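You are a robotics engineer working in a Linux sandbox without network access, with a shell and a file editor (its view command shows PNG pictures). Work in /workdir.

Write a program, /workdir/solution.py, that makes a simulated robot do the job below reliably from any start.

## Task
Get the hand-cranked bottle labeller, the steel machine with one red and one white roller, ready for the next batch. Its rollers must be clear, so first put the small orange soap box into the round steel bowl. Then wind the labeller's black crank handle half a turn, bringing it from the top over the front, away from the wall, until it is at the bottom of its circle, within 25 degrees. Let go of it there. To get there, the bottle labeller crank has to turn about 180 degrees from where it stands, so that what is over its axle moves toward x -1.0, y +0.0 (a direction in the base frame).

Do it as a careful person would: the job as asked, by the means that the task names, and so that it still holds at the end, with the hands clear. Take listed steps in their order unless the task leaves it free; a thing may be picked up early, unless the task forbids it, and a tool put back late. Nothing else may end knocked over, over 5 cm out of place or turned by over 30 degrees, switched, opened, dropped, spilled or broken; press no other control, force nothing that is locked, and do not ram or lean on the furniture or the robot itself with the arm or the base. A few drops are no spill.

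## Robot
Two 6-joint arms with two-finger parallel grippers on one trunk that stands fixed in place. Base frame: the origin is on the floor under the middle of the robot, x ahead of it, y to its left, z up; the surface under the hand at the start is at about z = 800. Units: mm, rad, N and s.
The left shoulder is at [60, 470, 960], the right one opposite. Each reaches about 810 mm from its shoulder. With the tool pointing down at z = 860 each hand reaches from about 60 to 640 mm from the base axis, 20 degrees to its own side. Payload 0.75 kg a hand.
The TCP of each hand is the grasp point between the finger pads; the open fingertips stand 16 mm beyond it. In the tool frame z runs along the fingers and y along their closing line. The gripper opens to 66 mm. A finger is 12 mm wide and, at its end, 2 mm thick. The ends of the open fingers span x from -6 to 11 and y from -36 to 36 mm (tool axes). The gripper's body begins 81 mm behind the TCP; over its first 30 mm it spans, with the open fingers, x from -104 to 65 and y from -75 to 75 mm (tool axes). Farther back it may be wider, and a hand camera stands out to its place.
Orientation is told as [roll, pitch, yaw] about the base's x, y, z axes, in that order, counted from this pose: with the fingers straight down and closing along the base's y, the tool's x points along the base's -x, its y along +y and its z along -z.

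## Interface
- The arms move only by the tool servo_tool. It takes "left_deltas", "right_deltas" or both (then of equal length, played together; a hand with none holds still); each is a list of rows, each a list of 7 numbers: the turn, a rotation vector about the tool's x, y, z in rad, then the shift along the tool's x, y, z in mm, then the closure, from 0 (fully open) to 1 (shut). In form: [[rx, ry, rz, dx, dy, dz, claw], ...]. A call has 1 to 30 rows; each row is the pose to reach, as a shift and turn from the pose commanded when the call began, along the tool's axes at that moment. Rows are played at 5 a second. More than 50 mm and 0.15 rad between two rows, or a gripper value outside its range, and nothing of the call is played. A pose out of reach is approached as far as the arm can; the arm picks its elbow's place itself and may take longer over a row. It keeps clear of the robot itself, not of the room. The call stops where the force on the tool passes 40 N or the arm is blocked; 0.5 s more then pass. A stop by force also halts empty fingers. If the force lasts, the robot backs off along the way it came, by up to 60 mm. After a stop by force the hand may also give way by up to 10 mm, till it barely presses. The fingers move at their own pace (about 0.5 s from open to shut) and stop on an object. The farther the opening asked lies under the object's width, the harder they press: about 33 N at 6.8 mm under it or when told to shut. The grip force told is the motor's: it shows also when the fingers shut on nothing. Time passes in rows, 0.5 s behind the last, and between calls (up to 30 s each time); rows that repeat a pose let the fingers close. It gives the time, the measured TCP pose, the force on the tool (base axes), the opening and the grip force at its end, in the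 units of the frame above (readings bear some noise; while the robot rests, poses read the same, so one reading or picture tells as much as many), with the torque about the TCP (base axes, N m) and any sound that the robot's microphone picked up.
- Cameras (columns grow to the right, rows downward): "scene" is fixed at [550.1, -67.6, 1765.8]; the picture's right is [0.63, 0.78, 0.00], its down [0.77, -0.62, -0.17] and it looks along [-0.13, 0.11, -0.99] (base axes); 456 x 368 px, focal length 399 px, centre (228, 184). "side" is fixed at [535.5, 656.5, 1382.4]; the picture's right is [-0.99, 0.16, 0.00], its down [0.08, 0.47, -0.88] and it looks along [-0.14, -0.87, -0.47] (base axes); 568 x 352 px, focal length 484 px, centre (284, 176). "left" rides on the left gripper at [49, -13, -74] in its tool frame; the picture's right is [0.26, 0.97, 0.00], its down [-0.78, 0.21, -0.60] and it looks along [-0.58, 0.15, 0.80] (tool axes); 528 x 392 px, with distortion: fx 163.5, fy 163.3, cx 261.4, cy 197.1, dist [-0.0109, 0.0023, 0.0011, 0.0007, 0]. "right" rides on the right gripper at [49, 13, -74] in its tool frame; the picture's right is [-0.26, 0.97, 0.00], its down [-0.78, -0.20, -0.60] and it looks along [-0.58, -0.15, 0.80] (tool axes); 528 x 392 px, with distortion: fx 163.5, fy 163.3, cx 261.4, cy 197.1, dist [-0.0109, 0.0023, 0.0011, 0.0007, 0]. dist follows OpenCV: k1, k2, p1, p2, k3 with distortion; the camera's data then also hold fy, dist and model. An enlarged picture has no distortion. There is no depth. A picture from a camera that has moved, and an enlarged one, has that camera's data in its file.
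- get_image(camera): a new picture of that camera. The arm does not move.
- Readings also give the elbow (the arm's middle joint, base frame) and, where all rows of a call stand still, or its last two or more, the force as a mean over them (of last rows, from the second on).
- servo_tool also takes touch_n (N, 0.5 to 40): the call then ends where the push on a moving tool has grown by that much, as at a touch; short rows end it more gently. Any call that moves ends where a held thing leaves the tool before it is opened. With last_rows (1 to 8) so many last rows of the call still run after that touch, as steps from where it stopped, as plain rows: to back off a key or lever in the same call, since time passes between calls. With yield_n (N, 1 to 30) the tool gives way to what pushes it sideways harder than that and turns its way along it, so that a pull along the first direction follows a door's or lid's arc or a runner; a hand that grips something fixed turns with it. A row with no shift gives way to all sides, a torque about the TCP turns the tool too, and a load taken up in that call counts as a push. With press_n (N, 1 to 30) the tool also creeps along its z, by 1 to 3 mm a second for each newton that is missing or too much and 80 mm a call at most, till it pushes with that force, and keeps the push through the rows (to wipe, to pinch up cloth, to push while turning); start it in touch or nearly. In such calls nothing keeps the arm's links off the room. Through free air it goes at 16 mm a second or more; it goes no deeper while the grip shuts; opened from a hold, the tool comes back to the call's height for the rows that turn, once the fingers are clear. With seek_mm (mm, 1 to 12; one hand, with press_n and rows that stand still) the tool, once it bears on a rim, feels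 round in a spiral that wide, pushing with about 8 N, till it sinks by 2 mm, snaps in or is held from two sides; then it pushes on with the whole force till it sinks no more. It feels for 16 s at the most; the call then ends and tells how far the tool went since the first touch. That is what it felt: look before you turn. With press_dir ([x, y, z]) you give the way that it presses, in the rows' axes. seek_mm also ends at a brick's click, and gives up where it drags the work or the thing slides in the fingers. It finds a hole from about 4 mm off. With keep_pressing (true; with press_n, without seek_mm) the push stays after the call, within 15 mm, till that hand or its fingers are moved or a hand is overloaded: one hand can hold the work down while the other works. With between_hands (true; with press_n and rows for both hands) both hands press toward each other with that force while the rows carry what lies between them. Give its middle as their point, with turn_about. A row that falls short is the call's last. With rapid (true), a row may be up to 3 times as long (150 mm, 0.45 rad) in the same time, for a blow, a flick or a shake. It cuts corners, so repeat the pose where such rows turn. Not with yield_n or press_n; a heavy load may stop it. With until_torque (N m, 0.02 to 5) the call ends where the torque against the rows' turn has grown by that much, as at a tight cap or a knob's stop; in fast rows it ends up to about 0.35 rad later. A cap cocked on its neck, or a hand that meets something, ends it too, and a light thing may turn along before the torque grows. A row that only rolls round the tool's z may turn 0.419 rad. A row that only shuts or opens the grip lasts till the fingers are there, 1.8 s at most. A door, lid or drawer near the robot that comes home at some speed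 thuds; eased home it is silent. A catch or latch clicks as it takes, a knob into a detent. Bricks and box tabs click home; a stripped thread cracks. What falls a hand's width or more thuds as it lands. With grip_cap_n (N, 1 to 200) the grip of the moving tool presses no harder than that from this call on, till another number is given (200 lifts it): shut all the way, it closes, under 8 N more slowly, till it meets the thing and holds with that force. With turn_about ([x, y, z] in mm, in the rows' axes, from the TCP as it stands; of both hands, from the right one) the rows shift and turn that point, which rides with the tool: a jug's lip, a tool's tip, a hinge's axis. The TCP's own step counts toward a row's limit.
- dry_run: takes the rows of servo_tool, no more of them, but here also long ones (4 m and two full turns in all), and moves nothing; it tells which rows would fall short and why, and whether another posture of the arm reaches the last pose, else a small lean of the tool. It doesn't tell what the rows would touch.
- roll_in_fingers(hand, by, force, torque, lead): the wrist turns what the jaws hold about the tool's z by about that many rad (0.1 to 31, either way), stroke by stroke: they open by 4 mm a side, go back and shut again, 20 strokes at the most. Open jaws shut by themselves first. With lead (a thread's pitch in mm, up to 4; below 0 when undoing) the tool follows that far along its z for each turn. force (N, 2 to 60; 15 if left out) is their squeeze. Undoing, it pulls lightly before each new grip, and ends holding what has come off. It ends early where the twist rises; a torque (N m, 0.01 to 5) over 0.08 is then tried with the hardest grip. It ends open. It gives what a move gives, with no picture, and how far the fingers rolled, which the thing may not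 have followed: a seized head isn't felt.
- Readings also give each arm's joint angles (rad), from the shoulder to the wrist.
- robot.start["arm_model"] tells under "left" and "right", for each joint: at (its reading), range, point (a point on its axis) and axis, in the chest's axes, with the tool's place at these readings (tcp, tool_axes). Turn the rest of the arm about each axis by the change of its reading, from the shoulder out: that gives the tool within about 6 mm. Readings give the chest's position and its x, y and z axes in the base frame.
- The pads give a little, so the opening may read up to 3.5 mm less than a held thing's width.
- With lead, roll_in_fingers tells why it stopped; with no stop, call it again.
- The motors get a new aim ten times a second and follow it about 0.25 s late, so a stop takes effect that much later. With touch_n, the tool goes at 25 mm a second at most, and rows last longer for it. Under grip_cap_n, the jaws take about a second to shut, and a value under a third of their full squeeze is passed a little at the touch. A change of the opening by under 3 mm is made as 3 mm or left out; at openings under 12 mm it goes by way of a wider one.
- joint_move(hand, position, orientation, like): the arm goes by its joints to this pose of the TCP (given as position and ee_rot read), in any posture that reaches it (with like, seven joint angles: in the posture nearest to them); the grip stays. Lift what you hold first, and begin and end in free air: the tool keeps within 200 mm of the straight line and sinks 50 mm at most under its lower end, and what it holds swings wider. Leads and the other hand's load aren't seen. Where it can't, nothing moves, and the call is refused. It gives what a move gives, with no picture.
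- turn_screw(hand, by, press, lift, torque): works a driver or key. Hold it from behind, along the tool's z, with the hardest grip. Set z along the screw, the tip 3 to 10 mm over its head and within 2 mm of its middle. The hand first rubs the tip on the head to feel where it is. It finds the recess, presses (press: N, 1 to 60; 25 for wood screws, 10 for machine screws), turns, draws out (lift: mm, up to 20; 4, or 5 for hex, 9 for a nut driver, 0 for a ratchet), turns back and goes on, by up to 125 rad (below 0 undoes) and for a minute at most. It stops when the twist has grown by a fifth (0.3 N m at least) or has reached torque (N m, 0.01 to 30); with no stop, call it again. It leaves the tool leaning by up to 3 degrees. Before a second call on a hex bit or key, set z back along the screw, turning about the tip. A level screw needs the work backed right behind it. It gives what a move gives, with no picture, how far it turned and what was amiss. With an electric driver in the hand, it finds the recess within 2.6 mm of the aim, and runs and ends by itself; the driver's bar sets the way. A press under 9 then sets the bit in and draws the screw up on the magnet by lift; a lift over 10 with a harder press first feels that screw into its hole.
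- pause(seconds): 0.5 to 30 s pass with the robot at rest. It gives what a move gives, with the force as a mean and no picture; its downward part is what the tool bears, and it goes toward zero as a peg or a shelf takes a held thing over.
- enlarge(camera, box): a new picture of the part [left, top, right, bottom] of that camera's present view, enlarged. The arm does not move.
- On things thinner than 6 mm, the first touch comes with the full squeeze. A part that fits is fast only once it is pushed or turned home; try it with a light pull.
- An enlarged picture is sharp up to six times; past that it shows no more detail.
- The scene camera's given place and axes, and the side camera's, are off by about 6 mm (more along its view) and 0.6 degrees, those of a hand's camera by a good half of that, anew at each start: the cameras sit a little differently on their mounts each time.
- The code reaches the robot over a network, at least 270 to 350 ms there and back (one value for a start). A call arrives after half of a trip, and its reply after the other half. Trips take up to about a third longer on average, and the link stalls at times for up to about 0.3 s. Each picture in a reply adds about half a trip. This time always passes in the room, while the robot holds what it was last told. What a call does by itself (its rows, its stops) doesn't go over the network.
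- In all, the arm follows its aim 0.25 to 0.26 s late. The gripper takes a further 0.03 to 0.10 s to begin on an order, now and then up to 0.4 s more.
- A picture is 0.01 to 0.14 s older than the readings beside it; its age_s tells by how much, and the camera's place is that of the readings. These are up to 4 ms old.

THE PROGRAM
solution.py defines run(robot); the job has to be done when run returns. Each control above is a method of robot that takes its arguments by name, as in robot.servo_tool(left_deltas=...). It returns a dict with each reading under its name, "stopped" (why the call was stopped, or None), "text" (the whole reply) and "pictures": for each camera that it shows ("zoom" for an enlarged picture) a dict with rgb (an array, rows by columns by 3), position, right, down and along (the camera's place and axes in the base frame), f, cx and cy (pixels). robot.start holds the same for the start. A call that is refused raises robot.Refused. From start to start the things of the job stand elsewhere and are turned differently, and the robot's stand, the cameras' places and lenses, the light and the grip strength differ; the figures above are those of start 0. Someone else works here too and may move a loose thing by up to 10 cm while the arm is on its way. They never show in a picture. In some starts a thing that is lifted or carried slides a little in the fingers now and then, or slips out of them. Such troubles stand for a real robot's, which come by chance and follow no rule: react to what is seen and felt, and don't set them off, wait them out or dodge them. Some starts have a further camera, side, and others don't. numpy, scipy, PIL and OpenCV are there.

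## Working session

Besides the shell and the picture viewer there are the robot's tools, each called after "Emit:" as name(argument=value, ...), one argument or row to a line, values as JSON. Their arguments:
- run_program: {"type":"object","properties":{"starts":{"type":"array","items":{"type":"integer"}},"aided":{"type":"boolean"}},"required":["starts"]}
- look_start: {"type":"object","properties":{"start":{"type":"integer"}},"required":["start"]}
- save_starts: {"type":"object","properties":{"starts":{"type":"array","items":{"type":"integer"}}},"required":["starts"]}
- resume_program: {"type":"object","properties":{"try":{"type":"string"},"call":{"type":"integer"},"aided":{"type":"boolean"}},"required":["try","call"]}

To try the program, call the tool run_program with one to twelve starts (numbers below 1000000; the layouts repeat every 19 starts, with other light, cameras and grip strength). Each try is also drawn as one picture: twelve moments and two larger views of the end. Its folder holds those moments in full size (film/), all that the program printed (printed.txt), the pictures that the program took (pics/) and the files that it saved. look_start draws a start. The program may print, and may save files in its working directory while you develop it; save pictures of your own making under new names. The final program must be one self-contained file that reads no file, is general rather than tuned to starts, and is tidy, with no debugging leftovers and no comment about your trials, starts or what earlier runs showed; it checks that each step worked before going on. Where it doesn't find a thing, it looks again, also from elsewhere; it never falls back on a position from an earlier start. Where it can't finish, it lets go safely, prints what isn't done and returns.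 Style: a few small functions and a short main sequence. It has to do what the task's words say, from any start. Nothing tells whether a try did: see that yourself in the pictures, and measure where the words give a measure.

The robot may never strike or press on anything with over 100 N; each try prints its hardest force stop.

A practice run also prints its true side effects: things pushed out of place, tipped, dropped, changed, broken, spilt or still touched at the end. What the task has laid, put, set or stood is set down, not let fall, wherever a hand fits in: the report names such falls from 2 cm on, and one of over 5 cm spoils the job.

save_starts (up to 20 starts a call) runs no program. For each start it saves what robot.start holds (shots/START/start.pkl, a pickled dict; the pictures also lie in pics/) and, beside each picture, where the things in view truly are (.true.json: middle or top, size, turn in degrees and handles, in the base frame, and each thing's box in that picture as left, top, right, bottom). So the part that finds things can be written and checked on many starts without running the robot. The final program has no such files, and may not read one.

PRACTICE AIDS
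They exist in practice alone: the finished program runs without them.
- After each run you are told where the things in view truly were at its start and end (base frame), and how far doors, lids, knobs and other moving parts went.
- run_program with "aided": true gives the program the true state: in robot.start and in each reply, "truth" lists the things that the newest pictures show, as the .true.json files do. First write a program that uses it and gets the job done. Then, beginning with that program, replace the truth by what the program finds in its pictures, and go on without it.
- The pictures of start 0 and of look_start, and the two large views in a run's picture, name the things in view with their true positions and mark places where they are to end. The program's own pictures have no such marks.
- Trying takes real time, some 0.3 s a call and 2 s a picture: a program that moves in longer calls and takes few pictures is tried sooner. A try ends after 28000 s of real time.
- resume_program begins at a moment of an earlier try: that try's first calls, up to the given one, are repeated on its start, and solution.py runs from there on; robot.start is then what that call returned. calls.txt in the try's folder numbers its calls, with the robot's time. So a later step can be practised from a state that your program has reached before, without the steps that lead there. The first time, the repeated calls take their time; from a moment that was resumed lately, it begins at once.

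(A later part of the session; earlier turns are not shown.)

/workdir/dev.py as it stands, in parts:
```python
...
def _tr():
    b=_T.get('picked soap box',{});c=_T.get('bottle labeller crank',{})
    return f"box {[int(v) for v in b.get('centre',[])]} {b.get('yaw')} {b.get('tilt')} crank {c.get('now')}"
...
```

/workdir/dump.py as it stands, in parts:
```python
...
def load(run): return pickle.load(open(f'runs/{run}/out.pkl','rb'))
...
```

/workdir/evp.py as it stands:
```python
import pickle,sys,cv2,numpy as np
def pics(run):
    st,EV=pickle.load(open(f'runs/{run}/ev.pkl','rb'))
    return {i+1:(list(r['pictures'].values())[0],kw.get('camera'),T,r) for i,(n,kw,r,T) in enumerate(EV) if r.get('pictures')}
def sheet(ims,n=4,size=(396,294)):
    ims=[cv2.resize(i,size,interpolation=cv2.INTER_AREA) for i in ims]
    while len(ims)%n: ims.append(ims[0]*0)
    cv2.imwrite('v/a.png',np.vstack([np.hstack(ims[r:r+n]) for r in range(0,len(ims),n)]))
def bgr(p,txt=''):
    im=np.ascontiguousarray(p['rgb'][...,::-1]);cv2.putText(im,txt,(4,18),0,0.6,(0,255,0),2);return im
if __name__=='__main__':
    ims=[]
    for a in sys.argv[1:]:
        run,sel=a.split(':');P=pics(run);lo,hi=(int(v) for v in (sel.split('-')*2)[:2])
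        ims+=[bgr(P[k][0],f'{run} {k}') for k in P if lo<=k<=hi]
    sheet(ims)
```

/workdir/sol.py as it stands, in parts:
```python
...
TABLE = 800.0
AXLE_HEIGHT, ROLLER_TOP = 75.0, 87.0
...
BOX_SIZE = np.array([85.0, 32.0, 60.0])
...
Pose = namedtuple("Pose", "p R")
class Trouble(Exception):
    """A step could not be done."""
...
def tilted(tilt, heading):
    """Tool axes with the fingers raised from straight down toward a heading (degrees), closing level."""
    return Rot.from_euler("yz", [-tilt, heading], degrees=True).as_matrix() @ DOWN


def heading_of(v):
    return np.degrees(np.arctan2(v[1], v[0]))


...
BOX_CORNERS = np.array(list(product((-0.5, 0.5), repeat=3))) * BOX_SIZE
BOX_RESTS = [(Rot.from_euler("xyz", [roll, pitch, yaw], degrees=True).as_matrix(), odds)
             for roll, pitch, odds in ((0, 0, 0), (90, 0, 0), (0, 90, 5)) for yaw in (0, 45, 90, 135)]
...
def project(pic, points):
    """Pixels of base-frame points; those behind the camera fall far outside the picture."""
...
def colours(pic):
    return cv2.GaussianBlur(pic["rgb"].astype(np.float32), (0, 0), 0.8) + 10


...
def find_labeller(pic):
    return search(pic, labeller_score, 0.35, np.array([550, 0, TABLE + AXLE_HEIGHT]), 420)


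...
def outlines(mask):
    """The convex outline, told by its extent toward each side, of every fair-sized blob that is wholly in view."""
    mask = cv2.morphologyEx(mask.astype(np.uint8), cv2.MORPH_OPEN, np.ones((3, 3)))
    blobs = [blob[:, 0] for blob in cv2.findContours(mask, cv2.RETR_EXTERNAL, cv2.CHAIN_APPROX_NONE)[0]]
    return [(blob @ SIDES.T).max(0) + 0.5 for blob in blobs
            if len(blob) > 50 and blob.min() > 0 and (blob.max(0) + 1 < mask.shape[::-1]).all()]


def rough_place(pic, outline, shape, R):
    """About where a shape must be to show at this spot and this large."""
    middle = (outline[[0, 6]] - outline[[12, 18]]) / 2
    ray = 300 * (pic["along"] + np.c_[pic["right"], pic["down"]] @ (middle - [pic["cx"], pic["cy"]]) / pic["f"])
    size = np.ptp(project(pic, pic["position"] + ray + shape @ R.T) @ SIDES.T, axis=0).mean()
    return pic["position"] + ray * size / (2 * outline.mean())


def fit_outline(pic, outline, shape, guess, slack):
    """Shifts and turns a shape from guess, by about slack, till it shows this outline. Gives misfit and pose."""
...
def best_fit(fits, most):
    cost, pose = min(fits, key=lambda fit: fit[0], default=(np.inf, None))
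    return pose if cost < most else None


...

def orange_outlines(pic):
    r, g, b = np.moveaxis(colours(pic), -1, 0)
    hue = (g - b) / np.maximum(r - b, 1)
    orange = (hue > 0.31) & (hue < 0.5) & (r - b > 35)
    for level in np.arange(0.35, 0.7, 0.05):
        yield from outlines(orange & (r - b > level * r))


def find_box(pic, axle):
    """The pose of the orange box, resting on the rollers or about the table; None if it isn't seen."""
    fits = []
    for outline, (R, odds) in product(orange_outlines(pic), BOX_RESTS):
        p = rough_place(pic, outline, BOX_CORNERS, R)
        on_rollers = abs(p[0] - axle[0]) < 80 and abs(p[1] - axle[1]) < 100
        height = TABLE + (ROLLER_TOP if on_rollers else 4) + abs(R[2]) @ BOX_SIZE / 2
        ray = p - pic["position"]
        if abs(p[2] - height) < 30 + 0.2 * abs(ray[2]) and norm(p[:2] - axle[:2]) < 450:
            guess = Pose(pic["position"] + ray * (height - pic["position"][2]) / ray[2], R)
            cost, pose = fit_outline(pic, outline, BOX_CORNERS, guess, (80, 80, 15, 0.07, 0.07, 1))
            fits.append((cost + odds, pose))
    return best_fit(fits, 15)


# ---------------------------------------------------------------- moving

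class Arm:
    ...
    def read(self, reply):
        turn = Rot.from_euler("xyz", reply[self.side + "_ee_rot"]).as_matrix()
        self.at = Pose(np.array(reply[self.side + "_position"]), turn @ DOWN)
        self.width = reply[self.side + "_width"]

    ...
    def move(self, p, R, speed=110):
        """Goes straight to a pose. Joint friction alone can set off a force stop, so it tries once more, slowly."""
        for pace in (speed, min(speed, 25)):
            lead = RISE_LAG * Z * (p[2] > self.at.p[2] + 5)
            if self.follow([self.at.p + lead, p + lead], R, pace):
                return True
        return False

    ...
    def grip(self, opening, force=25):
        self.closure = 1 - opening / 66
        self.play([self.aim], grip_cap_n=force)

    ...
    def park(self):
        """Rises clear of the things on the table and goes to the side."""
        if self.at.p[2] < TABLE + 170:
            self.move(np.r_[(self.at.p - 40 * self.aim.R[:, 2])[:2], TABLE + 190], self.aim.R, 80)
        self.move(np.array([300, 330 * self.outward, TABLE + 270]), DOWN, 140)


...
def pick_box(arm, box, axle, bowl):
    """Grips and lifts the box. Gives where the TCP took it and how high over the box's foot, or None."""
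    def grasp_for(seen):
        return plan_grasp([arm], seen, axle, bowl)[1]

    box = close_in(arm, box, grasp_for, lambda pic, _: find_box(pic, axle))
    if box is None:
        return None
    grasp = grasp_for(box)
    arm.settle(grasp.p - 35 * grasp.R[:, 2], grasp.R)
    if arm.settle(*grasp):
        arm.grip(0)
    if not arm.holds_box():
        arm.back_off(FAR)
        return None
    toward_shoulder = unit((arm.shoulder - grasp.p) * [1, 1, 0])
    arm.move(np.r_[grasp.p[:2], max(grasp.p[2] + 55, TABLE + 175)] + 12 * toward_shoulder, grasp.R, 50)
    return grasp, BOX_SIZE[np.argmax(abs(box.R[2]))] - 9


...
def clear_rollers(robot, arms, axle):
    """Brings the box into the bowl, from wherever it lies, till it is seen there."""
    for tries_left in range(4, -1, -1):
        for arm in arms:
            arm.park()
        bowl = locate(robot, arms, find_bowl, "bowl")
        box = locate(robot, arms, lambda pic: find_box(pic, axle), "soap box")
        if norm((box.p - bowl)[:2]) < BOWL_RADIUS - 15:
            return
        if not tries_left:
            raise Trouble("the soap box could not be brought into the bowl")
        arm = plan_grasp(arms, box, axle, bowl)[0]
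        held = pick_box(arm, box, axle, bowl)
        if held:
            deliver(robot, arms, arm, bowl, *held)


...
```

```bash
cd /workdir; cat > t12.py <<'E'
import sys,glob,pickle,os,re,time,json; from sol import *; from evp import pics
from multiprocessing import Pool
np.set_printoptions(precision=0,suppress=True,linewidth=170)
def cases():
    for d in sorted(glob.glob('runs/0*/log.txt')):
        run=d.split('/')[1]
        if run<'009': continue
        P=pics(run); axle=None; last=None
        for l in open(d):
            m=re.match(r'# (\d+) search \[(.*?)\]',l)
            if m and axle is None: axle=np.array(m[2].split(),float)
            m=re.match(r'# (\d+) find_box \[(.*?)\]',l)
            if not m: continue
            k=int(m[1]);p=np.array(m[2].split(),float);pic=P[k][0]
            if p[0]>900: p=np.array([700,-77,920.])
            yield f'{run} {k} {P[k][1]}',pic,axle,p
    for s in range(39):
        st=pickle.load(open(f'shots/{s}/start.pkl','rb'))
        pic=st['pictures']['scene']; axle=find_labeller(pic)
        yield f'shot {s} scene',pic,axle,axle+[-20,0,42]
def orange_outlines2(pic):
    r, g, b = np.moveaxis(colours(pic), -1, 0)
    hue = (g - b) / np.maximum(r - b, 1)
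    found=[]
    for h,level in product((0.33,0.41,0.49),np.arange(0.3, 0.7, 0.05)):
        found+=[(h,level,o) for o in outlines((abs(hue-h)<0.1) & (r - b > np.maximum(35,level * r)))]
    return found
def one(c):
    name,pic,axle,ref=c; t=time.time(); T=[];F=[]
    for (h,lv,outline),(R,odds) in product(orange_outlines2(pic),BOX_RESTS):
        p = rough_place(pic, outline, BOX_CORNERS, R)
        on_rollers = abs(p[0] - axle[0]) < 80 and abs(p[1] - axle[1]) < 100
        height = TABLE + (ROLLER_TOP if on_rollers else 4) + abs(R[2]) @ BOX_SIZE / 2
        ray = p - pic["position"]
        if abs(p[2] - height) < 30 + 0.2 * abs(ray[2]) and norm(p[:2] - axle[:2]) < 450:
            guess = Pose(pic["position"] + ray * (height - pic["position"][2]) / ray[2], R)
            cost, pose = fit_outline(pic, outline, BOX_CORNERS, guess, (80, 80, 15, 0.07, 0.07, 1))
            (T if norm(pose.p-ref)<45 else F).append((cost+odds,h,lv,pose.p-ref,np.argmax(abs(pose.R[2]))))
    f=lambda L:(lambda m:f'{m[0]:5.1f} h{m[1]} l{m[2]:.2f} {m[3]} up{m[4]}')(min(L,key=lambda x:x[0])) if L else '-'
    return f'{name:26s} T {f(T):42s} F {f(F):42s} {time.time()-t:.1f}s'
if __name__=='__main__':
    with Pool(os.cpu_count()) as p:
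        for l in p.imap(one,cases()): print(l)
E
nproc; time python t12.py
```

```text
2
009_start1 5 scene         T   4.3 h0.41 l0.30 [-1.  3. 11.] up2        F  11.0 h0.41 l0.60 [  6. -11. -45.] up2     2.6s
009_start1 8 right         T   0.7 h0.41 l0.55 [ 0. -0.  0.] up2        F  18.2 h0.33 l0.55 [434.  53. -76.] up2     3.3s
009_start1 10 right        T   0.7 h0.41 l0.60 [-0. -0.  0.] up2        F  15.4 h0.41 l0.40 [ 252. -248. -161.] up1  3.0s
009_start1 30 scene        T   1.7 h0.33 l0.45 [-0. -1. -9.] up2        F   5.3 h0.33 l0.55 [ -4.  -4. -51.] up2     1.9s
009_start11 5 scene        T   5.9 h0.41 l0.45 [ 0. -0. -0.] up2        F  14.8 h0.41 l0.30 [-13.  14.  47.] up0     2.0s
009_start11 8 left         T   1.7 h0.33 l0.35 [-3.  0.  3.] up2        F  15.8 h0.49 l0.30 [ 161. -325.  -71.] up2  2.6s
009_start11 10 left        T   1.6 h0.41 l0.30 [-4. -1.  2.] up2        F  21.4 h0.33 l0.30 [ 167. -166. -122.] up1  2.6s
009_start11 31 scene       T   2.0 h0.33 l0.30 [-2.  5. 16.] up2        F  11.8 h0.41 l0.30 [-6. 16. 44.] up0        2.0s
009_start17 5 scene        T   1.3 h0.41 l0.30 [-9.  1. 13.] up2        F   7.1 h0.41 l0.30 [-28.   3.  41.] up0     1.4s
009_start17 8 right        T   1.2 h0.41 l0.30 [-2.  0.  1.] up2        F  34.0 h0.33 l0.60 [ 49.  -4. -28.] up1     2.0s
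009_start17 10 right       T   1.4 h0.41 l0.30 [-0.  0.  0.] up2        F  24.6 h0.33 l0.65 [ 41. -10. -21.] up1     2.1s
009_start17 29 scene       T   6.3 h0.33 l0.30 [-2. -1.  8.] up2        F   9.5 h0.33 l0.65 [ 328. -434.   30.] up2  1.3s
009_start3 5 scene         T   6.2 h0.41 l0.35 [0. 0. 0.] up2           F   8.2 h0.41 l0.50 [ -3. -15. -45.] up2     2.2s
009_start3 8 right         T   1.0 h0.41 l0.40 [ 0. -0.  0.] up2        F  14.3 h0.49 l0.30 [ 215. -110. -123.] up1  3.0s
009_start3 10 right        T   1.0 h0.41 l0.45 [-0.  0.  0.] up2        F  14.7 h0.41 l0.30 [ 233. -225. -164.] up1  3.3s
009_start3 31 scene        T   3.6 h0.41 l0.40 [1. 0. 2.] up2           F   7.5 h0.33 l0.40 [-16.  -9. -45.] up2     3.0s
009_start8 5 scene         T   5.1 h0.41 l0.35 [-0. -0. -1.] up2        F  10.5 h0.33 l0.45 [ 10. -10. -45.] up2     1.8s
009_start8 8 right         T   1.8 h0.41 l0.30 [-2.  0.  1.] up2        F  17.7 h0.49 l0.65 [ 51.   1. -30.] up0     2.8s
009_start8 10 right        T   1.7 h0.41 l0.50 [-0.  0. -0.] up2        F  18.0 h0.49 l0.65 [ 42.   0. -23.] up0     3.0s
009_start8 12 right        T   1.4 h0.41 l0.50 [ 0. -0. -0.] up2        F  19.5 h0.33 l0.30 [ 263. -222. -145.] up1  2.1s
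009_start8 32 scene        T   6.6 h0.33 l0.40 [ 3.  2. 22.] up2        F   2.9 h0.33 l0.30 [ 6.  6. 68.] up2        1.7s
009_start9 5 scene         T   5.3 h0.41 l0.30 [-1. -2. 13.] up2        F   9.3 h0.49 l0.30 [  80.  153. -136.] up1  1.8s
009_start9 8 right         T   1.3 h0.41 l0.35 [-0. -0. -0.] up2        F  22.6 h0.33 l0.55 [ 58. -20. -26.] up2     2.0s
009_start9 10 right        T   1.6 h0.41 l0.35 [ 0. -0. -0.] up2        F  27.0 h0.33 l0.65 [102. -35. -50.] up0     2.0s
009_start9 31 scene        T   5.7 h0.41 l0.30 [ 2. -2.  8.] up2        F   9.7 h0.49 l0.30 [306.  37. -67.] up1     1.6s
010_start101 5 scene       T   2.7 h0.41 l0.30 [-1.  1. -1.] up2        F   9.3 h0.33 l0.50 [  6. -10. -53.] up2     1.2s
010_start101 8 right       T   2.4 h0.49 l0.35 [-11.  -0.   4.] up2     F  16.7 h0.49 l0.65 [ 42.  -9. -30.] up2     1.9s
010_start101 10 right      T   1.6 h0.49 l0.40 [-12.   1.   5.] up2     F  11.3 h0.41 l0.30 [ 72.  -1. -63.] up1     2.1s
010_start1010 5 scene      T   2.9 h0.41 l0.30 [-0.  1.  6.] up2        F   8.3 h0.41 l0.50 [  5.  -9. -52.] up2     1.1s
010_start1010 8 right      T   0.9 h0.41 l0.35 [-0.  0.  0.] up2        F  20.6 h0.33 l0.55 [263.  -2. -39.] up1     2.5s
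010_start1010 10 right     T   1.0 h0.41 l0.45 [-0.  0. -0.] up2        F  36.4 h0.33 l0.60 [111. -22. -22.] up2     2.4s
010_start1010 31 scene     T   6.0 h0.33 l0.40 [-0.  0.  0.] up2        F  12.0 h0.33 l0.40 [ 8.  2. 65.] up0        0.8s
010_start202 5 scene       T   2.9 h0.41 l0.30 [-2.  1.  7.] up2        F   9.7 h0.33 l0.45 [  9.  -6. -44.] up2     1.0s
010_start202 8 right       T   1.6 h0.41 l0.45 [0. 0. 0.] up2           F   5.3 h0.41 l0.65 [ 39.  -5. -23.] up2     2.7s
010_start202 10 right      T   1.5 h0.41 l0.45 [ 0. -0.  0.] up2        F  26.1 h0.49 l0.30 [ 39.  -8. -31.] up1     2.7s
010_start202 30 scene      T   5.9 h0.41 l0.30 [1. 1. 7.] up2           F  11.6 h0.41 l0.30 [ 5. 10. 77.] up0        0.7s
010_start303 5 scene       T   5.0 h0.33 l0.30 [-3.  1.  6.] up2        F  11.7 h0.41 l0.40 [-3.  5. 52.] up0        1.2s
010_start303 8 right       T   1.6 h0.33 l0.40 [-3.  1.  1.] up2        F  16.3 h0.49 l0.55 [ 40.  -3. -25.] up2     2.9s
010_start303 10 right      T   1.2 h0.41 l0.40 [-0.  0.  0.] up2        F  15.4 h0.41 l0.65 [ 43.  -3. -24.] up0     2.7s
010_start303 12 right      T   1.1 h0.41 l0.45 [-0.  0.  0.] up2        F  21.5 h0.49 l0.30 [ 36. -13. -26.] up0     2.8s
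010_start303 32 scene      T   7.6 h0.33 l0.30 [ 9.  5. 40.] up2        F   7.1 h0.33 l0.30 [13.  7. 55.] up2        1.3s
010_start404 5 scene       T   2.1 h0.41 l0.30 [-11.   2.  18.] up2     F   8.6 h0.41 l0.30 [-29.   5.  47.] up0     1.5s
010_start404 8 right       T   1.3 h0.49 l0.60 [ 4. -0. -3.] up2        F  10.8 h0.33 l0.60 [302.  56. -41.] up0     2.0s
010_start404 10 right      T   1.4 h0.41 l0.30 [-1.  0.  2.] up2        F  22.7 h0.33 l0.65 [ 278.  -44. -114.] up2  2.5s
010_start404 12 right      T   1.4 h0.41 l0.30 [-0. -0. -0.] up2        F  27.2 h0.33 l0.30 [ 212. -200. -133.] up1  2.2s
010_start404 31 scene      T   6.0 h0.33 l0.30 [-5. -0. 14.] up2        F  11.2 h0.33 l0.30 [ 228. -400.   12.] up2  1.4s
010_start505 5 scene       T   2.8 h0.41 l0.30 [1. 5. 1.] up2           F  14.2 h0.33 l0.50 [ 16. -31. -81.] up2     1.3s
010_start505 8 left        T   1.4 h0.33 l0.30 [-1. -1.  1.] up2        F  23.6 h0.49 l0.30 [ 191. -351.  -91.] up2  2.6s
010_start505 10 left       T   1.3 h0.41 l0.30 [-2. -1.  1.] up2        F  17.6 h0.33 l0.30 [258.  43. -51.] up1     2.8s
010_start505 28 scene      T   5.4 h0.41 l0.30 [ 1.  5. 10.] up2        F  13.0 h0.33 l0.30 [ 2. 18. 41.] up0        1.3s
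010_start606 5 scene       T   1.8 h0.41 l0.35 [-0. -0.  1.] up2        F  13.1 h0.41 l0.55 [ 13. -17. -70.] up2     1.2s
010_start606 8 right       T   1.4 h0.33 l0.35 [-0. -0. -0.] up2        F  17.8 h0.33 l0.65 [ 40.  -7. -24.] up2     2.1s
010_start606 10 right      T   1.5 h0.41 l0.35 [-0.  0. -0.] up2        F  36.9 h0.49 l0.55 [ 38.  -9. -24.] up1     2.1s
010_start606 28 scene      T   1.4 h0.33 l0.30 [ 3.  2. 21.] up2        F   9.2 h0.33 l0.30 [ 6.  5. 45.] up0        1.0s
010_start707 5 scene       T   1.1 h0.33 l0.35 [-0.  0.  1.] up2        F   5.5 h0.41 l0.50 [ 32.  -6. -53.] up2     2.0s
010_start707 8 right       T   0.8 h0.41 l0.50 [-0.  0. -0.] up2        F  19.9 h0.49 l0.65 [ 41.  -0. -24.] up0     2.8s
010_start707 10 right      T   0.9 h0.41 l0.55 [ 0. -0.  0.] up2        F  16.9 h0.33 l0.60 [195. -61. -97.] up2     3.2s
010_start707 31 scene      T   5.1 h0.33 l0.30 [-7.  2. 28.] up2        F   7.9 h0.33 l0.60 [ 277. -371.   21.] up2  1.4s
010_start808 5 scene       T   3.5 h0.41 l0.30 [-1.  1.  3.] up2        F   8.8 h0.33 l0.50 [  8.  -1. -52.] up2     1.3s
010_start808 8 right       T   0.9 h0.41 l0.45 [ 0.  0. -0.] up2        F  15.4 h0.49 l0.65 [ 44.  -4. -21.] up0     2.8s
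010_start808 10 right      T   0.7 h0.41 l0.55 [ 0.  0. -0.] up2        F  24.3 h0.33 l0.65 [161. -56. -69.] up2     2.9s
010_start808 31 scene      T   4.5 h0.41 l0.30 [ 0. -0. -1.] up2        F   7.7 h0.33 l0.45 [ -4.   1. -57.] up2     0.8s
010_start909 5 scene       T   3.6 h0.33 l0.30 [-5. -0. 14.] up2        F   8.4 h0.41 l0.50 [ 18.   3. -42.] up2     1.5s
010_start909 8 right       T   1.3 h0.41 l0.50 [-0. -0. -0.] up2        F  16.5 h0.49 l0.30 [234. -10. -77.] up2     2.8s
010_start909 10 right      T   0.8 h0.41 l0.60 [0. 0. 0.] up2           F  34.5 h0.49 l0.30 [ 41. -10. -32.] up1     2.9s
010_start909 30 scene      T   1.7 h0.41 l0.30 [ 1. -1.  3.] up2        F   5.5 h0.41 l0.45 [  2.   5. -45.] up2     1.2s
shot 0 scene               T   3.5 h0.41 l0.30 [ 8. -3. -8.] up2        F   7.9 h0.33 l0.50 [ 19.  -3. -67.] up2     1.2s
shot 1 scene               T   4.8 h0.41 l0.35 [  7.  -6. -16.] up2     F   7.4 h0.41 l0.55 [ 11. -15. -50.] up2     2.3s
shot 2 scene               T   6.2 h0.49 l0.30 [  7.  -9. -27.] up2     F   8.0 h0.49 l0.40 [  6. -16. -49.] up2     1.1s
shot 3 scene               T   6.3 h0.41 l0.30 [ 7. -5. -6.] up2        F   9.2 h0.41 l0.50 [  4. -22. -55.] up2     2.6s
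shot 4 scene               T   3.6 h0.41 l0.40 [  9.  -2. -11.] up2     F   7.7 h0.33 l0.50 [ 13.  -2. -50.] up2     1.5s
shot 5 scene               T   4.0 h0.41 l0.30 [ 1. -0. -4.] up2        F   7.7 h0.41 l0.50 [ 10. -12. -48.] up2     1.4s
shot 6 scene               T   5.7 h0.41 l0.30 [  0.  -2. -22.] up2     F   7.3 h0.41 l0.45 [  4.  -2. -47.] up2     1.1s
shot 7 scene               T   3.6 h0.41 l0.30 [ 7.  8. -5.] up2        F  11.0 h0.41 l0.50 [ 11. -22. -54.] up2     2.2s
shot 8 scene               T   4.4 h0.41 l0.35 [10. -1. -4.] up2        F   9.0 h0.33 l0.45 [ 19. -10. -48.] up2     1.6s
shot 9 scene               T   5.2 h0.41 l0.30 [  7.   3. -14.] up2     F   7.2 h0.49 l0.30 [  88.  157. -155.] up1  2.0s
shot 10 scene              T   4.2 h0.41 l0.30 [  3.  -3. -24.] up2     F   6.2 h0.41 l0.40 [  7.  -6. -52.] up2     0.5s
shot 11 scene              T   6.1 h0.41 l0.45 [ 7. -0. -9.] up2        F  12.4 h0.41 l0.55 [ 17. -14. -51.] up2     2.1s
shot 12 scene              T   2.7 h0.41 l0.30 [  3.  -2. -12.] up2     F   6.0 h0.41 l0.45 [ 24.  -4. -54.] up2     1.7s
shot 13 scene              T  11.0 h0.41 l0.35 [ 7. -2. 20.] up0        F   6.4 h0.41 l0.35 [  2.   0. -59.] up2     1.6s
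shot 14 scene              T   6.0 h0.41 l0.30 [ -0.   5. -41.] up2     F   6.1 h0.41 l0.35 [ -0.   5. -46.] up2     1.1s
shot 15 scene              T   1.7 h0.41 l0.30 [ 7. -2. -4.] up2        F   6.9 h0.41 l0.55 [ 16.   7. -48.] up2     2.5s
shot 16 scene              T   2.3 h0.41 l0.30 [11.  1. -5.] up2        F   6.4 h0.33 l0.45 [ 24.   1. -45.] up2     1.0s
shot 17 scene              T   1.4 h0.41 l0.30 [-0. -4. -6.] up2        F   5.5 h0.41 l0.40 [ 25.  -6. -42.] up2     1.6s
shot 18 scene              T   2.8 h0.41 l0.30 [  1.   0. -13.] up2     F   7.3 h0.41 l0.30 [  2.  -4. -46.] up2     1.7s
shot 19 scene              T   3.1 h0.41 l0.35 [ 9. -3. -8.] up2        F   7.0 h0.41 l0.50 [ 17.  -6. -44.] up2     1.6s
shot 20 scene              T   5.5 h0.33 l0.30 [ 10.   9. -22.] up2     F   7.2 h0.33 l0.40 [ 14.  13. -44.] up2     1.5s
shot 21 scene              T   2.8 h0.33 l0.30 [-0.  2. -1.] up2        F   6.9 h0.33 l0.45 [ 20.   7. -41.] up2     1.1s
shot 22 scene              T   3.6 h0.41 l0.35 [ -2.   0. -14.] up2     F   8.3 h0.41 l0.50 [  0.  -9. -51.] up2     1.7s
shot 23 scene              T   3.5 h0.41 l0.35 [10.  4. -4.] up2        F   9.0 h0.33 l0.50 [ 14.  -8. -54.] up2     1.9s
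shot 24 scene              T   4.7 h0.41 l0.30 [  8.   6. -15.] up2     F   7.7 h0.41 l0.45 [ 11.  12. -44.] up2     2.2s
shot 25 scene              T   5.6 h0.33 l0.35 [ 7.  0. -3.] up2        F  10.2 h0.41 l0.55 [ 32. -15. -59.] up2     2.3s
shot 26 scene              T   3.6 h0.41 l0.30 [  3.   3. -16.] up2     F   9.1 h0.41 l0.45 [  8.   3. -62.] up2     1.3s
shot 27 scene              T   4.3 h0.41 l0.30 [ 10.   5. -15.] up2     F   6.3 h0.33 l0.40 [ 13.  10. -43.] up2     1.6s
shot 28 scene              T   3.6 h0.41 l0.30 [ -1.  -7. -11.] up2     F   8.5 h0.33 l0.45 [  9.  -2. -51.] up2     1.2s
shot 29 scene              T   4.4 h0.41 l0.35 [  4.   3. -44.] up2     F   5.8 h0.33 l0.35 [  3.   3. -59.] up2     1.0s
shot 30 scene              T   2.3 h0.49 l0.35 [ 4. -1. -3.] up2        F   7.0 h0.49 l0.55 [ 21.  -5. -57.] up2     1.6s
shot 31 scene              T   3.2 h0.41 l0.35 [ 31.   6. -31.] up2     F   5.3 h0.41 l0.40 [ 43.   8. -52.] up2     1.7s
shot 32 scene              T   1.9 h0.41 l0.35 [ 2.  1. -3.] up2        F   8.3 h0.33 l0.55 [ 11.  -1. -46.] up2     1.5s
shot 33 scene              T   6.4 h0.33 l0.35 [  4.  -7. -18.] up2     F   9.5 h0.33 l0.45 [  4. -17. -52.] up2     2.3s
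shot 34 scene              T   3.9 h0.41 l0.30 [ 9.  1. -6.] up2        F   7.1 h0.41 l0.50 [ 15. -13. -42.] up2     2.7s
shot 35 scene              T   4.2 h0.41 l0.35 [  4.  -1. -14.] up2     F   7.6 h0.33 l0.40 [  8. -11. -47.] up2     2.4s
shot 36 scene              T   6.4 h0.41 l0.40 [  9.  -4. -21.] up2     F   9.2 h0.33 l0.50 [ 15. -10. -52.] up2     2.4s
shot 37 scene              T   3.3 h0.49 l0.30 [  9.   4. -19.] up2     F   6.0 h0.49 l0.45 [ 13.   8. -55.] up2     1.1s
shot 38 scene              T   1.7 h0.41 l0.30 [ 1.  0. -3.] up2        F   6.0 h0.33 l0.50 [  5.  -9. -55.] up2     2.1s
real	1m43.048s
user	3m20.877s
sys	0m0.690s
```

```bash
cd /workdir; python - <<'E'
s=open('sol.py').read()
old=s[s.index("def orange_outlines"):s.index("def find_box")]
new='''def orange_outlines(pic):
    """Outlines at several hues and strengths of orange, since each camera has its own colour cast."""
    r, g, b = np.moveaxis(colours(pic), -1, 0)
    hue = (g - b) / np.maximum(r - b, 1)
    for middle, level in product((0.33, 0.41, 0.49), np.arange(0.3, 0.7, 0.05)):
        yield from outlines((abs(hue - middle) < 0.1) & (r - b > np.maximum(level * r, 35)))


'''
s=s.replace(old,new)
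s=s.replace('''def find_box(pic, axle):
    """The pose of the orange box, resting on the rollers or about the table; None if it isn't seen."""''','''def find_box(pic, axle, near, span):
    """The pose of the orange box, resting on the rollers or the table within span of near; None if it isn't seen."""''')
s=s.replace("norm(p[:2] - axle[:2]) < 450:","norm((p - near)[:2]) < span:")
s=s.replace("lambda pic, _: find_box(pic, axle))","lambda pic, last: find_box(pic, axle, last.p, 130))")
s=s.replace("lambda pic: find_box(pic, axle), ","lambda pic: find_box(pic, axle, axle, 450), ")
open('sol.py','w').write(s)
E
cat > drop.py <<'E'

# ---- drop experiment
_deliver=deliver;_dropped=[]
def deliver(robot,arms,arm,bowl,grasp,gh):
    if _dropped: return _deliver(robot,arms,arm,bowl,grasp,gh)
    _dropped.append(1)
    rng=np.random.default_rng(int(abs(bowl[0]*7+bowl[1]*3)))
    k=rng.uniform(0.35,1.0)
    heading = heading_of(bowl - arm.shoulder); ahead=tilted(90, heading)[:, 2]
    tilt=56-27*k
    end=bowl+75 * arm.outward * np.cross(Z, ahead) - 3 * 29 * ahead+170*Z
    arm.move(arm.at.p+k*(end-arm.at.p),tilted(tilt,heading_of(grasp.R[:,2])*(1-k)+heading*k),80)
    arm.grip(45)
    for a in arms: a.park()
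    pic=robot.get_image(camera='scene')['pictures']['scene']
    b=_T.get('picked soap box')
    print('k',k,_tr())
    if b:
        u,v=project(pic,np.array(b['centre'],float)); robot.enlarge(camera='scene',box=[int(u-45),int(v-36),int(u+45),int(v+36)])
    if STOP_AFTER_DROP: raise Trouble('stop')
E
(cat sol.py dev.py drop.py; echo "STOP_AFTER_DROP=True") > solution.py
```

```text
(no output)
```

Emit:
run_program(
  starts=[0,1,5,8,11,13],
  aided=true,
)

```text
start 0: the program ran to its end; ended at 44 s after 24 calls; force stops 0; side effects: picked soap was dropped, not set down; picked soap box was let fall 17 cm into its place; picture: runs/011_start0/film.png
truly, at the start (base frame, mm): picked soap box middle [678.0, -80.0, 917.0], turned 180.0 degrees; steel wash bowl middle [411.0, 0.0, 838.0], turned 119.0 degrees; bottle labeller crank middle [698.0, -51.0, 886.0], turned to 0.0 degrees (shut 0.0, open 360.0); unstamped soap bar middle [399.0, -210.0, 812.0], turned -90.0 degrees; unstamped soap bar middle [399.0, -295.0, 812.0], turned -90.0 degrees; unstamped soap bar middle [399.0, -380.0, 812.0], turned -90.0 degrees
truly, at the end (base frame, mm): picked soap box middle [432.0, -117.0, 830.0], turned -161.0 degrees; steel wash bowl middle [410.0, 0.0, 838.0], turned 119.0 degrees; bottle labeller crank middle [698.0, -51.0, 886.0], turned to -0.0 degrees (shut 0.0, open 360.0); unstamped soap bar middle [399.0, -295.0, 812.0], turned -90.0 degrees; unstamped soap bar middle [399.0, -380.0, 812.0], turned -90.0 degrees; unstamped soap bar middle [399.0, -210.0, 812.0], turned -90.0 degrees; coaster blank middle [399.0, -520.0, 803.0], turned -90.0 degrees; coaster blank middle [399.0, -630.0, 803.0], turned -90.0 degrees;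 soap stamping press handle middle [731.0, -300.0, 973.0], turned to -0.0 degrees (shut 0.0, open 40.0)
truly, parts that move: bottle labeller crank turns from 0 (shut) to 360 (open) degrees: 0 at the start, 0 to 0 on the way, -0 at the end; soap stamping press handle turns from 0 (shut) to 40 (open) degrees: -0 at the start, -0 to -0 on the way, -0 at the end; bottle labeller idle roller turns from 0 (shut) to 360 (open) degrees: 9.6 at the start, 9.6 to 11 on the way, 11 at the end; coaster heat press handle turns from 0 (shut) to 40 (open) degrees: -0 at the start, -0 to -0 on the way, -0 at the end; room light switch rocker turns from -7 (shut) to 7 (open) degrees: 7 at the start, 7 to 7 on the way, 7 at the end
k 0.8002317966247988 box [432, -117, 830] -161.0 0 crank -0.0
Not done: put the soap box into the bowl; wind the crank to the bottom. Reason: stop.

start 1: the program ran to its end; ended at 44 s after 24 calls; force stops 0; side effects: picked soap was dropped, not set down; picked soap box was let fall 14 cm into its place; picture: runs/011_start1/film.png
truly, at the start (base frame, mm): picked soap box middle [678.0, -80.0, 917.0], turned 180.0 degrees; steel wash bowl middle [503.0, 7.0, 838.0], turned 124.0 degrees; bottle labeller crank middle [698.0, -51.0, 886.0], turned to 0.0 degrees (shut 0.0, open 360.0); unstamped soap bar middle [436.0, -210.0, 812.0], turned -90.0 degrees; unstamped soap bar middle [436.0, -295.0, 812.0], turned -90.0 degrees; unstamped soap bar middle [436.0, -380.0, 812.0], turned -90.0 degrees; bottle labeller idle roller middle [658.0, -80.0, 875.0], turned to 9.6 degrees (shut 0.0, open 360.0); soap stamping press handle middle [731.0, -300.0, 973.0], turned to -0.0 degrees (shut 0.0, open 40.0)
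truly, at the end (base frame, mm): picked soap box middle [535.0, -100.0, 830.0], turned 178.0 degrees; steel wash bowl middle [503.0, 7.0, 838.0], turned 124.0 degrees; bottle labeller crank middle [698.0, -51.0, 886.0], turned to -0.0 degrees (shut 0.0, open 360.0); unstamped soap bar middle [436.0, -295.0, 812.0], turned -90.0 degrees; unstamped soap bar middle [436.0, -380.0, 812.0], turned -90.0 degrees; unstamped soap bar middle [436.0, -210.0, 812.0], turned -90.0 degrees; coaster blank middle [436.0, -520.0, 803.0], turned -90.0 degrees; coaster blank middle [436.0, -630.0, 803.0], turned -90.0 degrees; soap stamping press handle middle [731.0, -300.0, 973.0], turned to -0.0 degrees (shut 0.0, open 40.0)
truly, parts that move: bottle labeller crank turns from 0 (shut) to 360 (open) degrees: 0 at the start, 0 to 0 on the way, -0 at the end; bottle labeller idle roller turns from 0 (shut) to 360 (open) degrees: 9.6 at the start, 9.6 to 68.8 on the way, 68.8 at the end; soap stamping press handle turns from 0 (shut) to 40 (open) degrees: -0 at the start, -0 to -0 on the way, -0 at the end; coaster heat press handle turns from 0 (shut) to 40 (open) degrees: -0 at the start, -0 to -0 on the way, -0 at the end
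k 0.3779754884634859 box [535, -100, 830] 178.0 0 crank -0.0
Not done: put the soap box into the bowl; wind the crank to the bottom. Reason: stop.

start 5: the program ran to its end; ended at 49 s after 25 calls; force stops 0; side effects: picked soap was dropped, not set down; picked soap box was let fall 14 cm into its place; picture: runs/011_start5/film.png
truly, at the start (base frame, mm): picked soap box middle [628.0, -30.0, 917.0], turned -180.0 degrees; steel wash bowl middle [419.0, 26.0, 838.0], turned -179.0 degrees; bottle labeller crank middle [648.0, -1.0, 886.0], turned to 0.0 degrees (shut 0.0, open 360.0); unstamped soap bar middle [256.0, -160.0, 812.0], turned -90.0 degrees; unstamped soap bar middle [256.0, -245.0, 812.0], turned -90.0 degrees; unstamped soap bar middle [256.0, -330.0, 812.0], turned -90.0 degrees; bottle labeller idle roller middle [608.0, -30.0, 875.0], turned to 9.6 degrees (shut 0.0, open 360.0); soap stamping press handle middle [681.0, -250.0, 973.0], turned to -0.0 degrees (shut 0.0, open 40.0)
truly, at the end (base frame, mm): picked soap box middle [484.0, -77.0, 830.0], turned -144.0 degrees; steel wash bowl middle [419.0, 26.0, 838.0], turned -179.0 degrees; bottle labeller crank middle [648.0, -1.0, 886.0], turned to -0.0 degrees (shut 0.0, open 360.0); unstamped soap bar middle [256.0, -330.0, 812.0], turned -90.0 degrees; unstamped soap bar middle [256.0, -245.0, 812.0], turned -90.0 degrees; coaster blank middle [256.0, -470.0, 803.0], turned -90.0 degrees; unstamped soap bar middle [256.0, -160.0, 812.0], turned -90.0 degrees; coaster blank middle [256.0, -580.0, 803.0], turned -90.0 degrees; soap stamping press handle middle [681.0, -250.0, 973.0], turned to -0.0 degrees (shut 0.0, open 40.0); coaster heat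 press handle middle [692.0, -460.0, 959.0], turned to -0.0 degrees (shut 0.0, open 40.0)
truly, parts that move: bottle labeller crank turns from 0 (shut) to 360 (open) degrees: 0 at the start, 0 to 0 on the way, -0 at the end; bottle labeller idle roller turns from 0 (shut) to 360 (open) degrees: 9.6 at the start, 9.6 to 11.3 on the way, 11.2 at the end; soap stamping press handle turns from 0 (shut) to 40 (open) degrees: -0 at the start, -0 to -0 on the way, -0 at the end; coaster heat press handle turns from 0 (shut) to 40 (open) degrees: -0 at the start, -0 to -0 on the way, -0 at the end; room light switch rocker turns from -7 (shut) to 7 (open) degrees: 7 at the start, 7 to 7 on the way, 7 at the end
k 0.6382023971929702 box [484, -77, 830] -144.0 0 crank -0.0
Not done: put the soap box into the bowl; wind the crank to the bottom. Reason: stop.

start 8: the program ran to its end; ended at 42 s after 23 calls; force stops 0; side effects: picked soap was dropped, not set down; picked soap box was let fall 17 cm into its place; picture: runs/011_start8/film.png
truly, at the start (base frame, mm): picked soap box middle [678.0, -80.0, 917.0], turned 180.0 degrees; steel wash bowl middle [405.0, 17.0, 838.0], turned 176.0 degrees; bottle labeller crank middle [698.0, -51.0, 886.0], turned to 0.0 degrees (shut 0.0, open 360.0); unstamped soap bar middle [426.0, -210.0, 812.0], turned -90.0 degrees; unstamped soap bar middle [426.0, -295.0, 812.0], turned -90.0 degrees; unstamped soap bar middle [426.0, -380.0, 812.0], turned -90.0 degrees; bottle labeller idle roller middle [658.0, -80.0, 875.0], turned to 9.6 degrees (shut 0.0, open 360.0)
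truly, at the end (base frame, mm): picked soap box middle [445.0, -96.0, 834.0], turned -150.0 degrees; steel wash bowl middle [405.0, 17.0, 838.0], turned 176.0 degrees; bottle labeller crank middle [698.0, -51.0, 886.0], turned to -0.0 degrees (shut 0.0, open 360.0); unstamped soap bar middle [426.0, -295.0, 812.0], turned -90.0 degrees; unstamped soap bar middle [426.0, -380.0, 812.0], turned -90.0 degrees; unstamped soap bar middle [426.0, -210.0, 812.0], turned -90.0 degrees; coaster blank middle [426.0, -520.0, 803.0], turned -90.0 degrees; coaster blank middle [426.0, -630.0, 803.0], turned -90.0 degrees; soap stamping press handle middle [731.0, -300.0, 973.0], turned to -0.0 degrees (shut 0.0, open 40.0)
truly, parts that move: bottle labeller crank turns from 0 (shut) to 360 (open) degrees: 0 at the start, 0 to 0 on the way, -0 at the end; bottle labeller idle roller turns from 0 (shut) to 360 (open) degrees: 9.6 at the start, 9.6 to 11.9 on the way, 11.9 at the end; soap stamping press handle turns from 0 (shut) to 40 (open) degrees: -0 at the start, -0 to -0 on the way, -0 at the end; coaster heat press handle turns from 0 (shut) to 40 (open) degrees: -0 at the start, -0 to -0 on the way, -0 at the end; room light switch rocker turns from -7 (shut) to 7 (open) degrees: 7 at the start, 7 to 7 on the way, 7 at the end
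k 0.7812848818835831 box [445, -96, 834] -150.0 30 crank -0.0
Not done: put the soap box into the bowl; wind the crank to the bottom. Reason: stop.

start 11: the program ran to its end; ended at 44 s after 24 calls; force stops 0; side effects: picked soap was dropped, not set down; picked soap box was let fall 16 cm into its place; picture: runs/011_start11/film.png
truly, at the start (base frame, mm): picked soap box middle [628.0, 70.0, 917.0], turned 180.0 degrees; steel wash bowl middle [460.0, -43.0, 838.0], turned 173.0 degrees; bottle labeller crank middle [648.0, 99.0, 886.0], turned to 0.0 degrees (shut 0.0, open 360.0); unstamped soap bar middle [310.0, -132.0, 812.0], turned -90.0 degrees; unstamped soap bar middle [310.0, -217.0, 812.0], turned -90.0 degrees; unstamped soap bar middle [310.0, -302.0, 812.0], turned -90.0 degrees; bottle labeller idle roller middle [608.0, 70.0, 875.0], turned to 9.6 degrees (shut 0.0, open 360.0); soap stamping press handle middle [681.0, -150.0, 973.0], turned to -0.0 degrees (shut 0.0, open 40.0)
truly, at the end (base frame, mm): picked soap box middle [479.0, 111.0, 830.0], turned -110.0 degrees; steel wash bowl middle [460.0, -43.0, 838.0], turned 173.0 degrees; bottle labeller crank middle [648.0, 99.0, 886.0], turned to 0.0 degrees (shut 0.0, open 360.0); unstamped soap bar middle [310.0, -302.0, 812.0], turned -90.0 degrees; unstamped soap bar middle [310.0, -217.0, 812.0], turned -90.0 degrees; coaster blank middle [310.0, -442.0, 803.0], turned -90.0 degrees; unstamped soap bar middle [310.0, -132.0, 812.0], turned -90.0 degrees; coaster blank middle [310.0, -552.0, 803.0], turned -90.0 degrees; coaster heat press handle middle [692.0, -360.0, 959.0], turned to -0.0 degrees (shut 0.0, open 40.0); plain gift card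 case middle [310.0, -670.0, 811.0], turned -90.0 degrees; coaster heat press power switch middle [626.0, -475.0, 828.0], turned to -7.0 degrees (shut -7.0, open 7.0); soap stamping press handle middle [681.0, -150.0, 973.0], turned to -0.0 degrees (shut 0.0, open 40.0); bottle labeller idle roller middle [608.0, 70.0, 875.0], turned to 10.2 degrees (shut 0.0, open 360.0)
truly, parts that move: bottle labeller crank turns from 0 (shut) to 360 (open) degrees: 0 at the start, 0 to 0 on the way, 0 at the end; bottle labeller idle roller turns from 0 (shut) to 360 (open) degrees: 9.6 at the start, 9.6 to 10.2 on the way, 10.2 at the end; soap stamping press handle turns from 0 (shut) to 40 (open) degrees: -0 at the start, -0 to -0 on the way, -0 at the end; coaster heat press handle turns from 0 (shut) to 40 (open) degrees: -0 at the start, -0 to -0 on the way, -0 at the end; coaster heat press power switch turns from -7 (shut) to 7 (open) degrees: -7 at the start, -7 to -7 on the way, -7 at the end; room light switch rocker turns from -7 (shut) to 7 (open) degrees: 7 at the start, 7 to 7 on the way, 7 at the end
k 0.5785664573128293 box [479, 111, 830] -110.0 0 crank 0.0
Not done: put the soap box into the bowl; wind the crank to the bottom. Reason: stop.

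start 13: the program ran to its end; ended at 53 s after 26 calls; force stops 0; side effects: picked soap was dropped, not set down; picked soap box was let fall 16 cm into its place; picture: runs/011_start13/film.png
truly, at the start (base frame, mm): picked soap box middle [678.0, -80.0, 917.0], turned 180.0 degrees; steel wash bowl middle [483.0, -35.0, 838.0], turned 118.0 degrees; bottle labeller crank middle [698.0, -51.0, 886.0], turned to 0.0 degrees (shut 0.0, open 360.0); unstamped soap bar middle [310.0, -210.0, 812.0], turned -90.0 degrees; unstamped soap bar middle [310.0, -295.0, 812.0], turned -90.0 degrees; unstamped soap bar middle [310.0, -380.0, 812.0], turned -90.0 degrees; bottle labeller idle roller middle [658.0, -80.0, 875.0], turned to 9.6 degrees (shut 0.0, open 360.0); coaster blank middle [310.0, -520.0, 803.0], turned -90.0 degrees; soap stamping press handle middle [731.0, -300.0, 973.0], turned to -0.0 degrees (shut 0.0, open 40.0)
truly, at the end (base frame, mm): picked soap box middle [420.0, -238.0, 842.0], turned -62.0 degrees; steel wash bowl middle [483.0, -35.0, 838.0], turned 118.0 degrees; bottle labeller crank middle [698.0, -51.0, 886.0], turned to -0.0 degrees (shut 0.0, open 360.0); unstamped soap bar middle [310.0, -295.0, 812.0], turned -90.0 degrees; unstamped soap bar middle [310.0, -380.0, 812.0], turned -90.0 degrees; unstamped soap bar middle [310.0, -210.0, 812.0], turned -90.0 degrees; coaster blank middle [310.0, -520.0, 803.0], turned -90.0 degrees; coaster blank middle [310.0, -630.0, 803.0], turned -90.0 degrees; soap stamping press handle middle [731.0, -300.0, 973.0], turned to -0.0 degrees (shut 0.0, open 40.0)
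truly, parts that move: bottle labeller crank turns from 0 (shut) to 360 (open) degrees: 0 at the start, 0 to 0 on the way, -0 at the end; bottle labeller idle roller turns from 0 (shut) to 360 (open) degrees: 9.6 at the start, 9.5 to 9.8 on the way, 9.5 at the end; soap stamping press handle turns from 0 (shut) to 40 (open) degrees: -0 at the start, -0 to -0 on the way, -0 at the end; coaster heat press handle turns from 0 (shut) to 40 (open) degrees: -0 at the start, -0 to -0 on the way, -0 at the end
k 0.899869594308089 box [420, -238, 842] -62.0 90 crank -0.0
Not done: put the soap box into the bowl; wind the crank to the bottom. Reason: stop.
```

```bash
cd /workdir; python - <<'E'
from evp import *
ims=[]
for s in (0,1,5,8,11,13):
    P=pics(f'011_start{s}');ks=sorted(P)[-2:]
    ims+=[bgr(P[k][0],f'{s} {k}') for k in ks]
sheet(ims)
E
```

```text
(no output)
```

View /workdir/v/a.png

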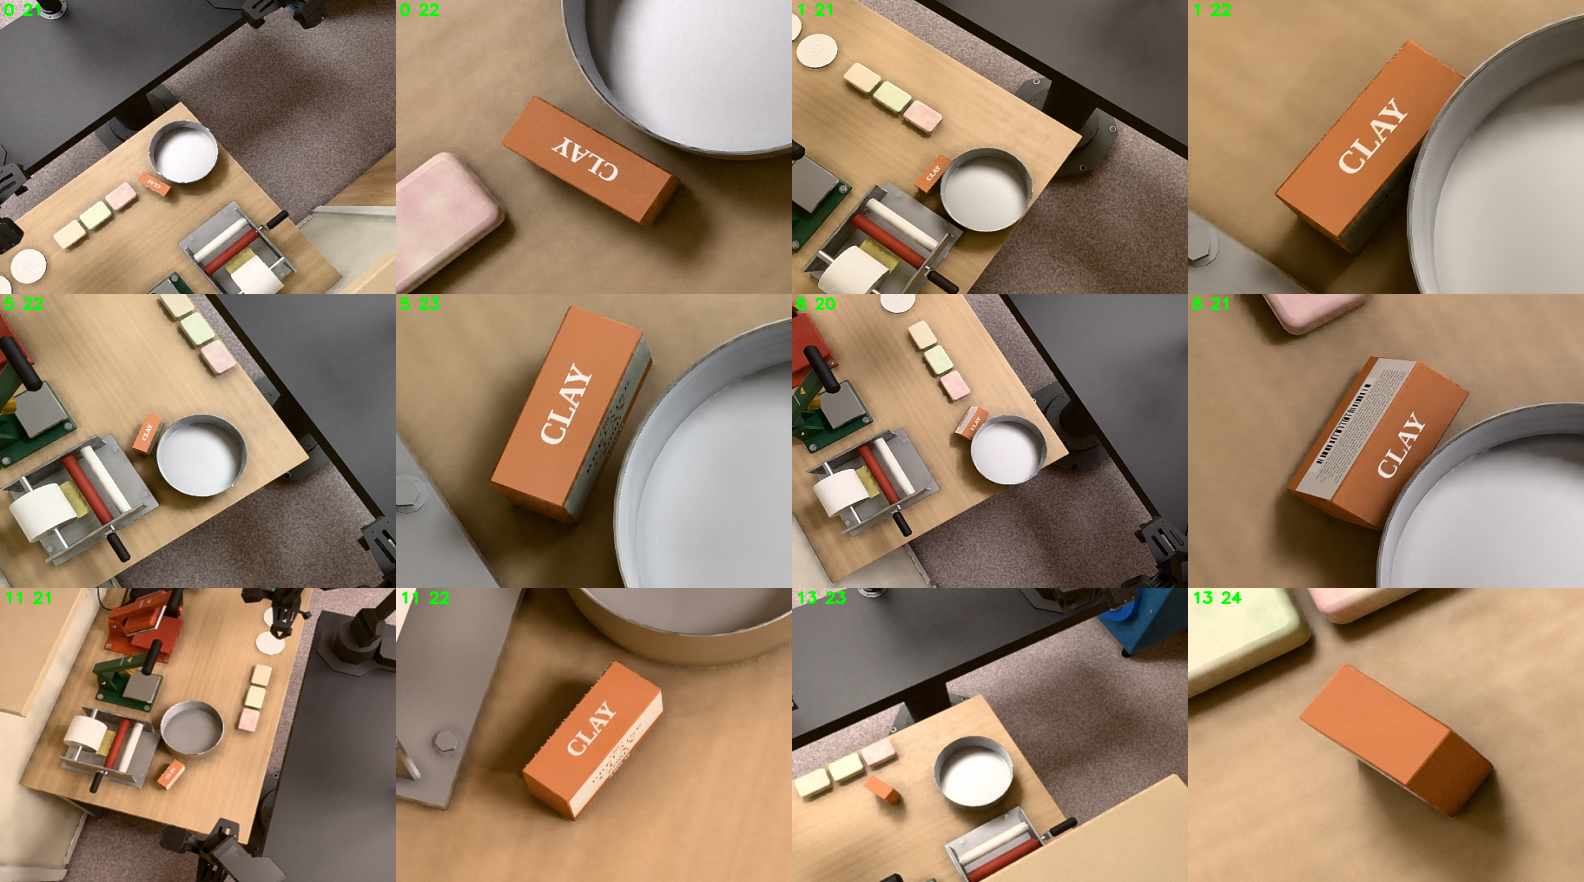

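```bash
cd /workdir; python - <<'E'
s=open('sol.py').read()
old=s[s.index("def find_box"):s.index("# ---------------------------------------------------------------- moving")]
new='''def at_height(pic, p, height):
    """The point at this height that shows where p does."""
    ray = p - pic["position"]
    return pic["position"] + ray * (height - pic["position"][2]) / ray[2]


def find_box(pic, axle, near, span):
    """The pose of the orange box, resting on the rollers or the table within span of near; None if it isn't seen."""
    fits = []
    for outline, (R, odds) in product(orange_outlines(pic), BOX_RESTS):
        p = rough_place(pic, outline, BOX_CORNERS, R)
        on_rollers = abs(p[0] - axle[0]) < 80 and abs(p[1] - axle[1]) < 100
        height = TABLE + (ROLLER_TOP if on_rollers else 4) + abs(R[2]) @ BOX_SIZE / 2
        above = pic["position"][2] - height
        if abs(p[2] - height) < 30 + 0.2 * above and norm((p - near)[:2]) < span:
            guess = Pose(at_height(pic, p, height), R)
            cost, (p, R) = fit_outline(pic, outline, BOX_CORNERS, guess, (80, 80, 15, 0.07, 0.07, 1))
            fits.append((cost + odds, Pose(at_height(pic, p, height) if above > 400 else p, R)))
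    return best_fit(fits, 15)


'''
s=s.replace(old,new)
open('sol.py','w').write(s)
E
(cat sol.py dev.py drop.py; echo "STOP_AFTER_DROP=False") > solution.py
```

```text
(no output)
```

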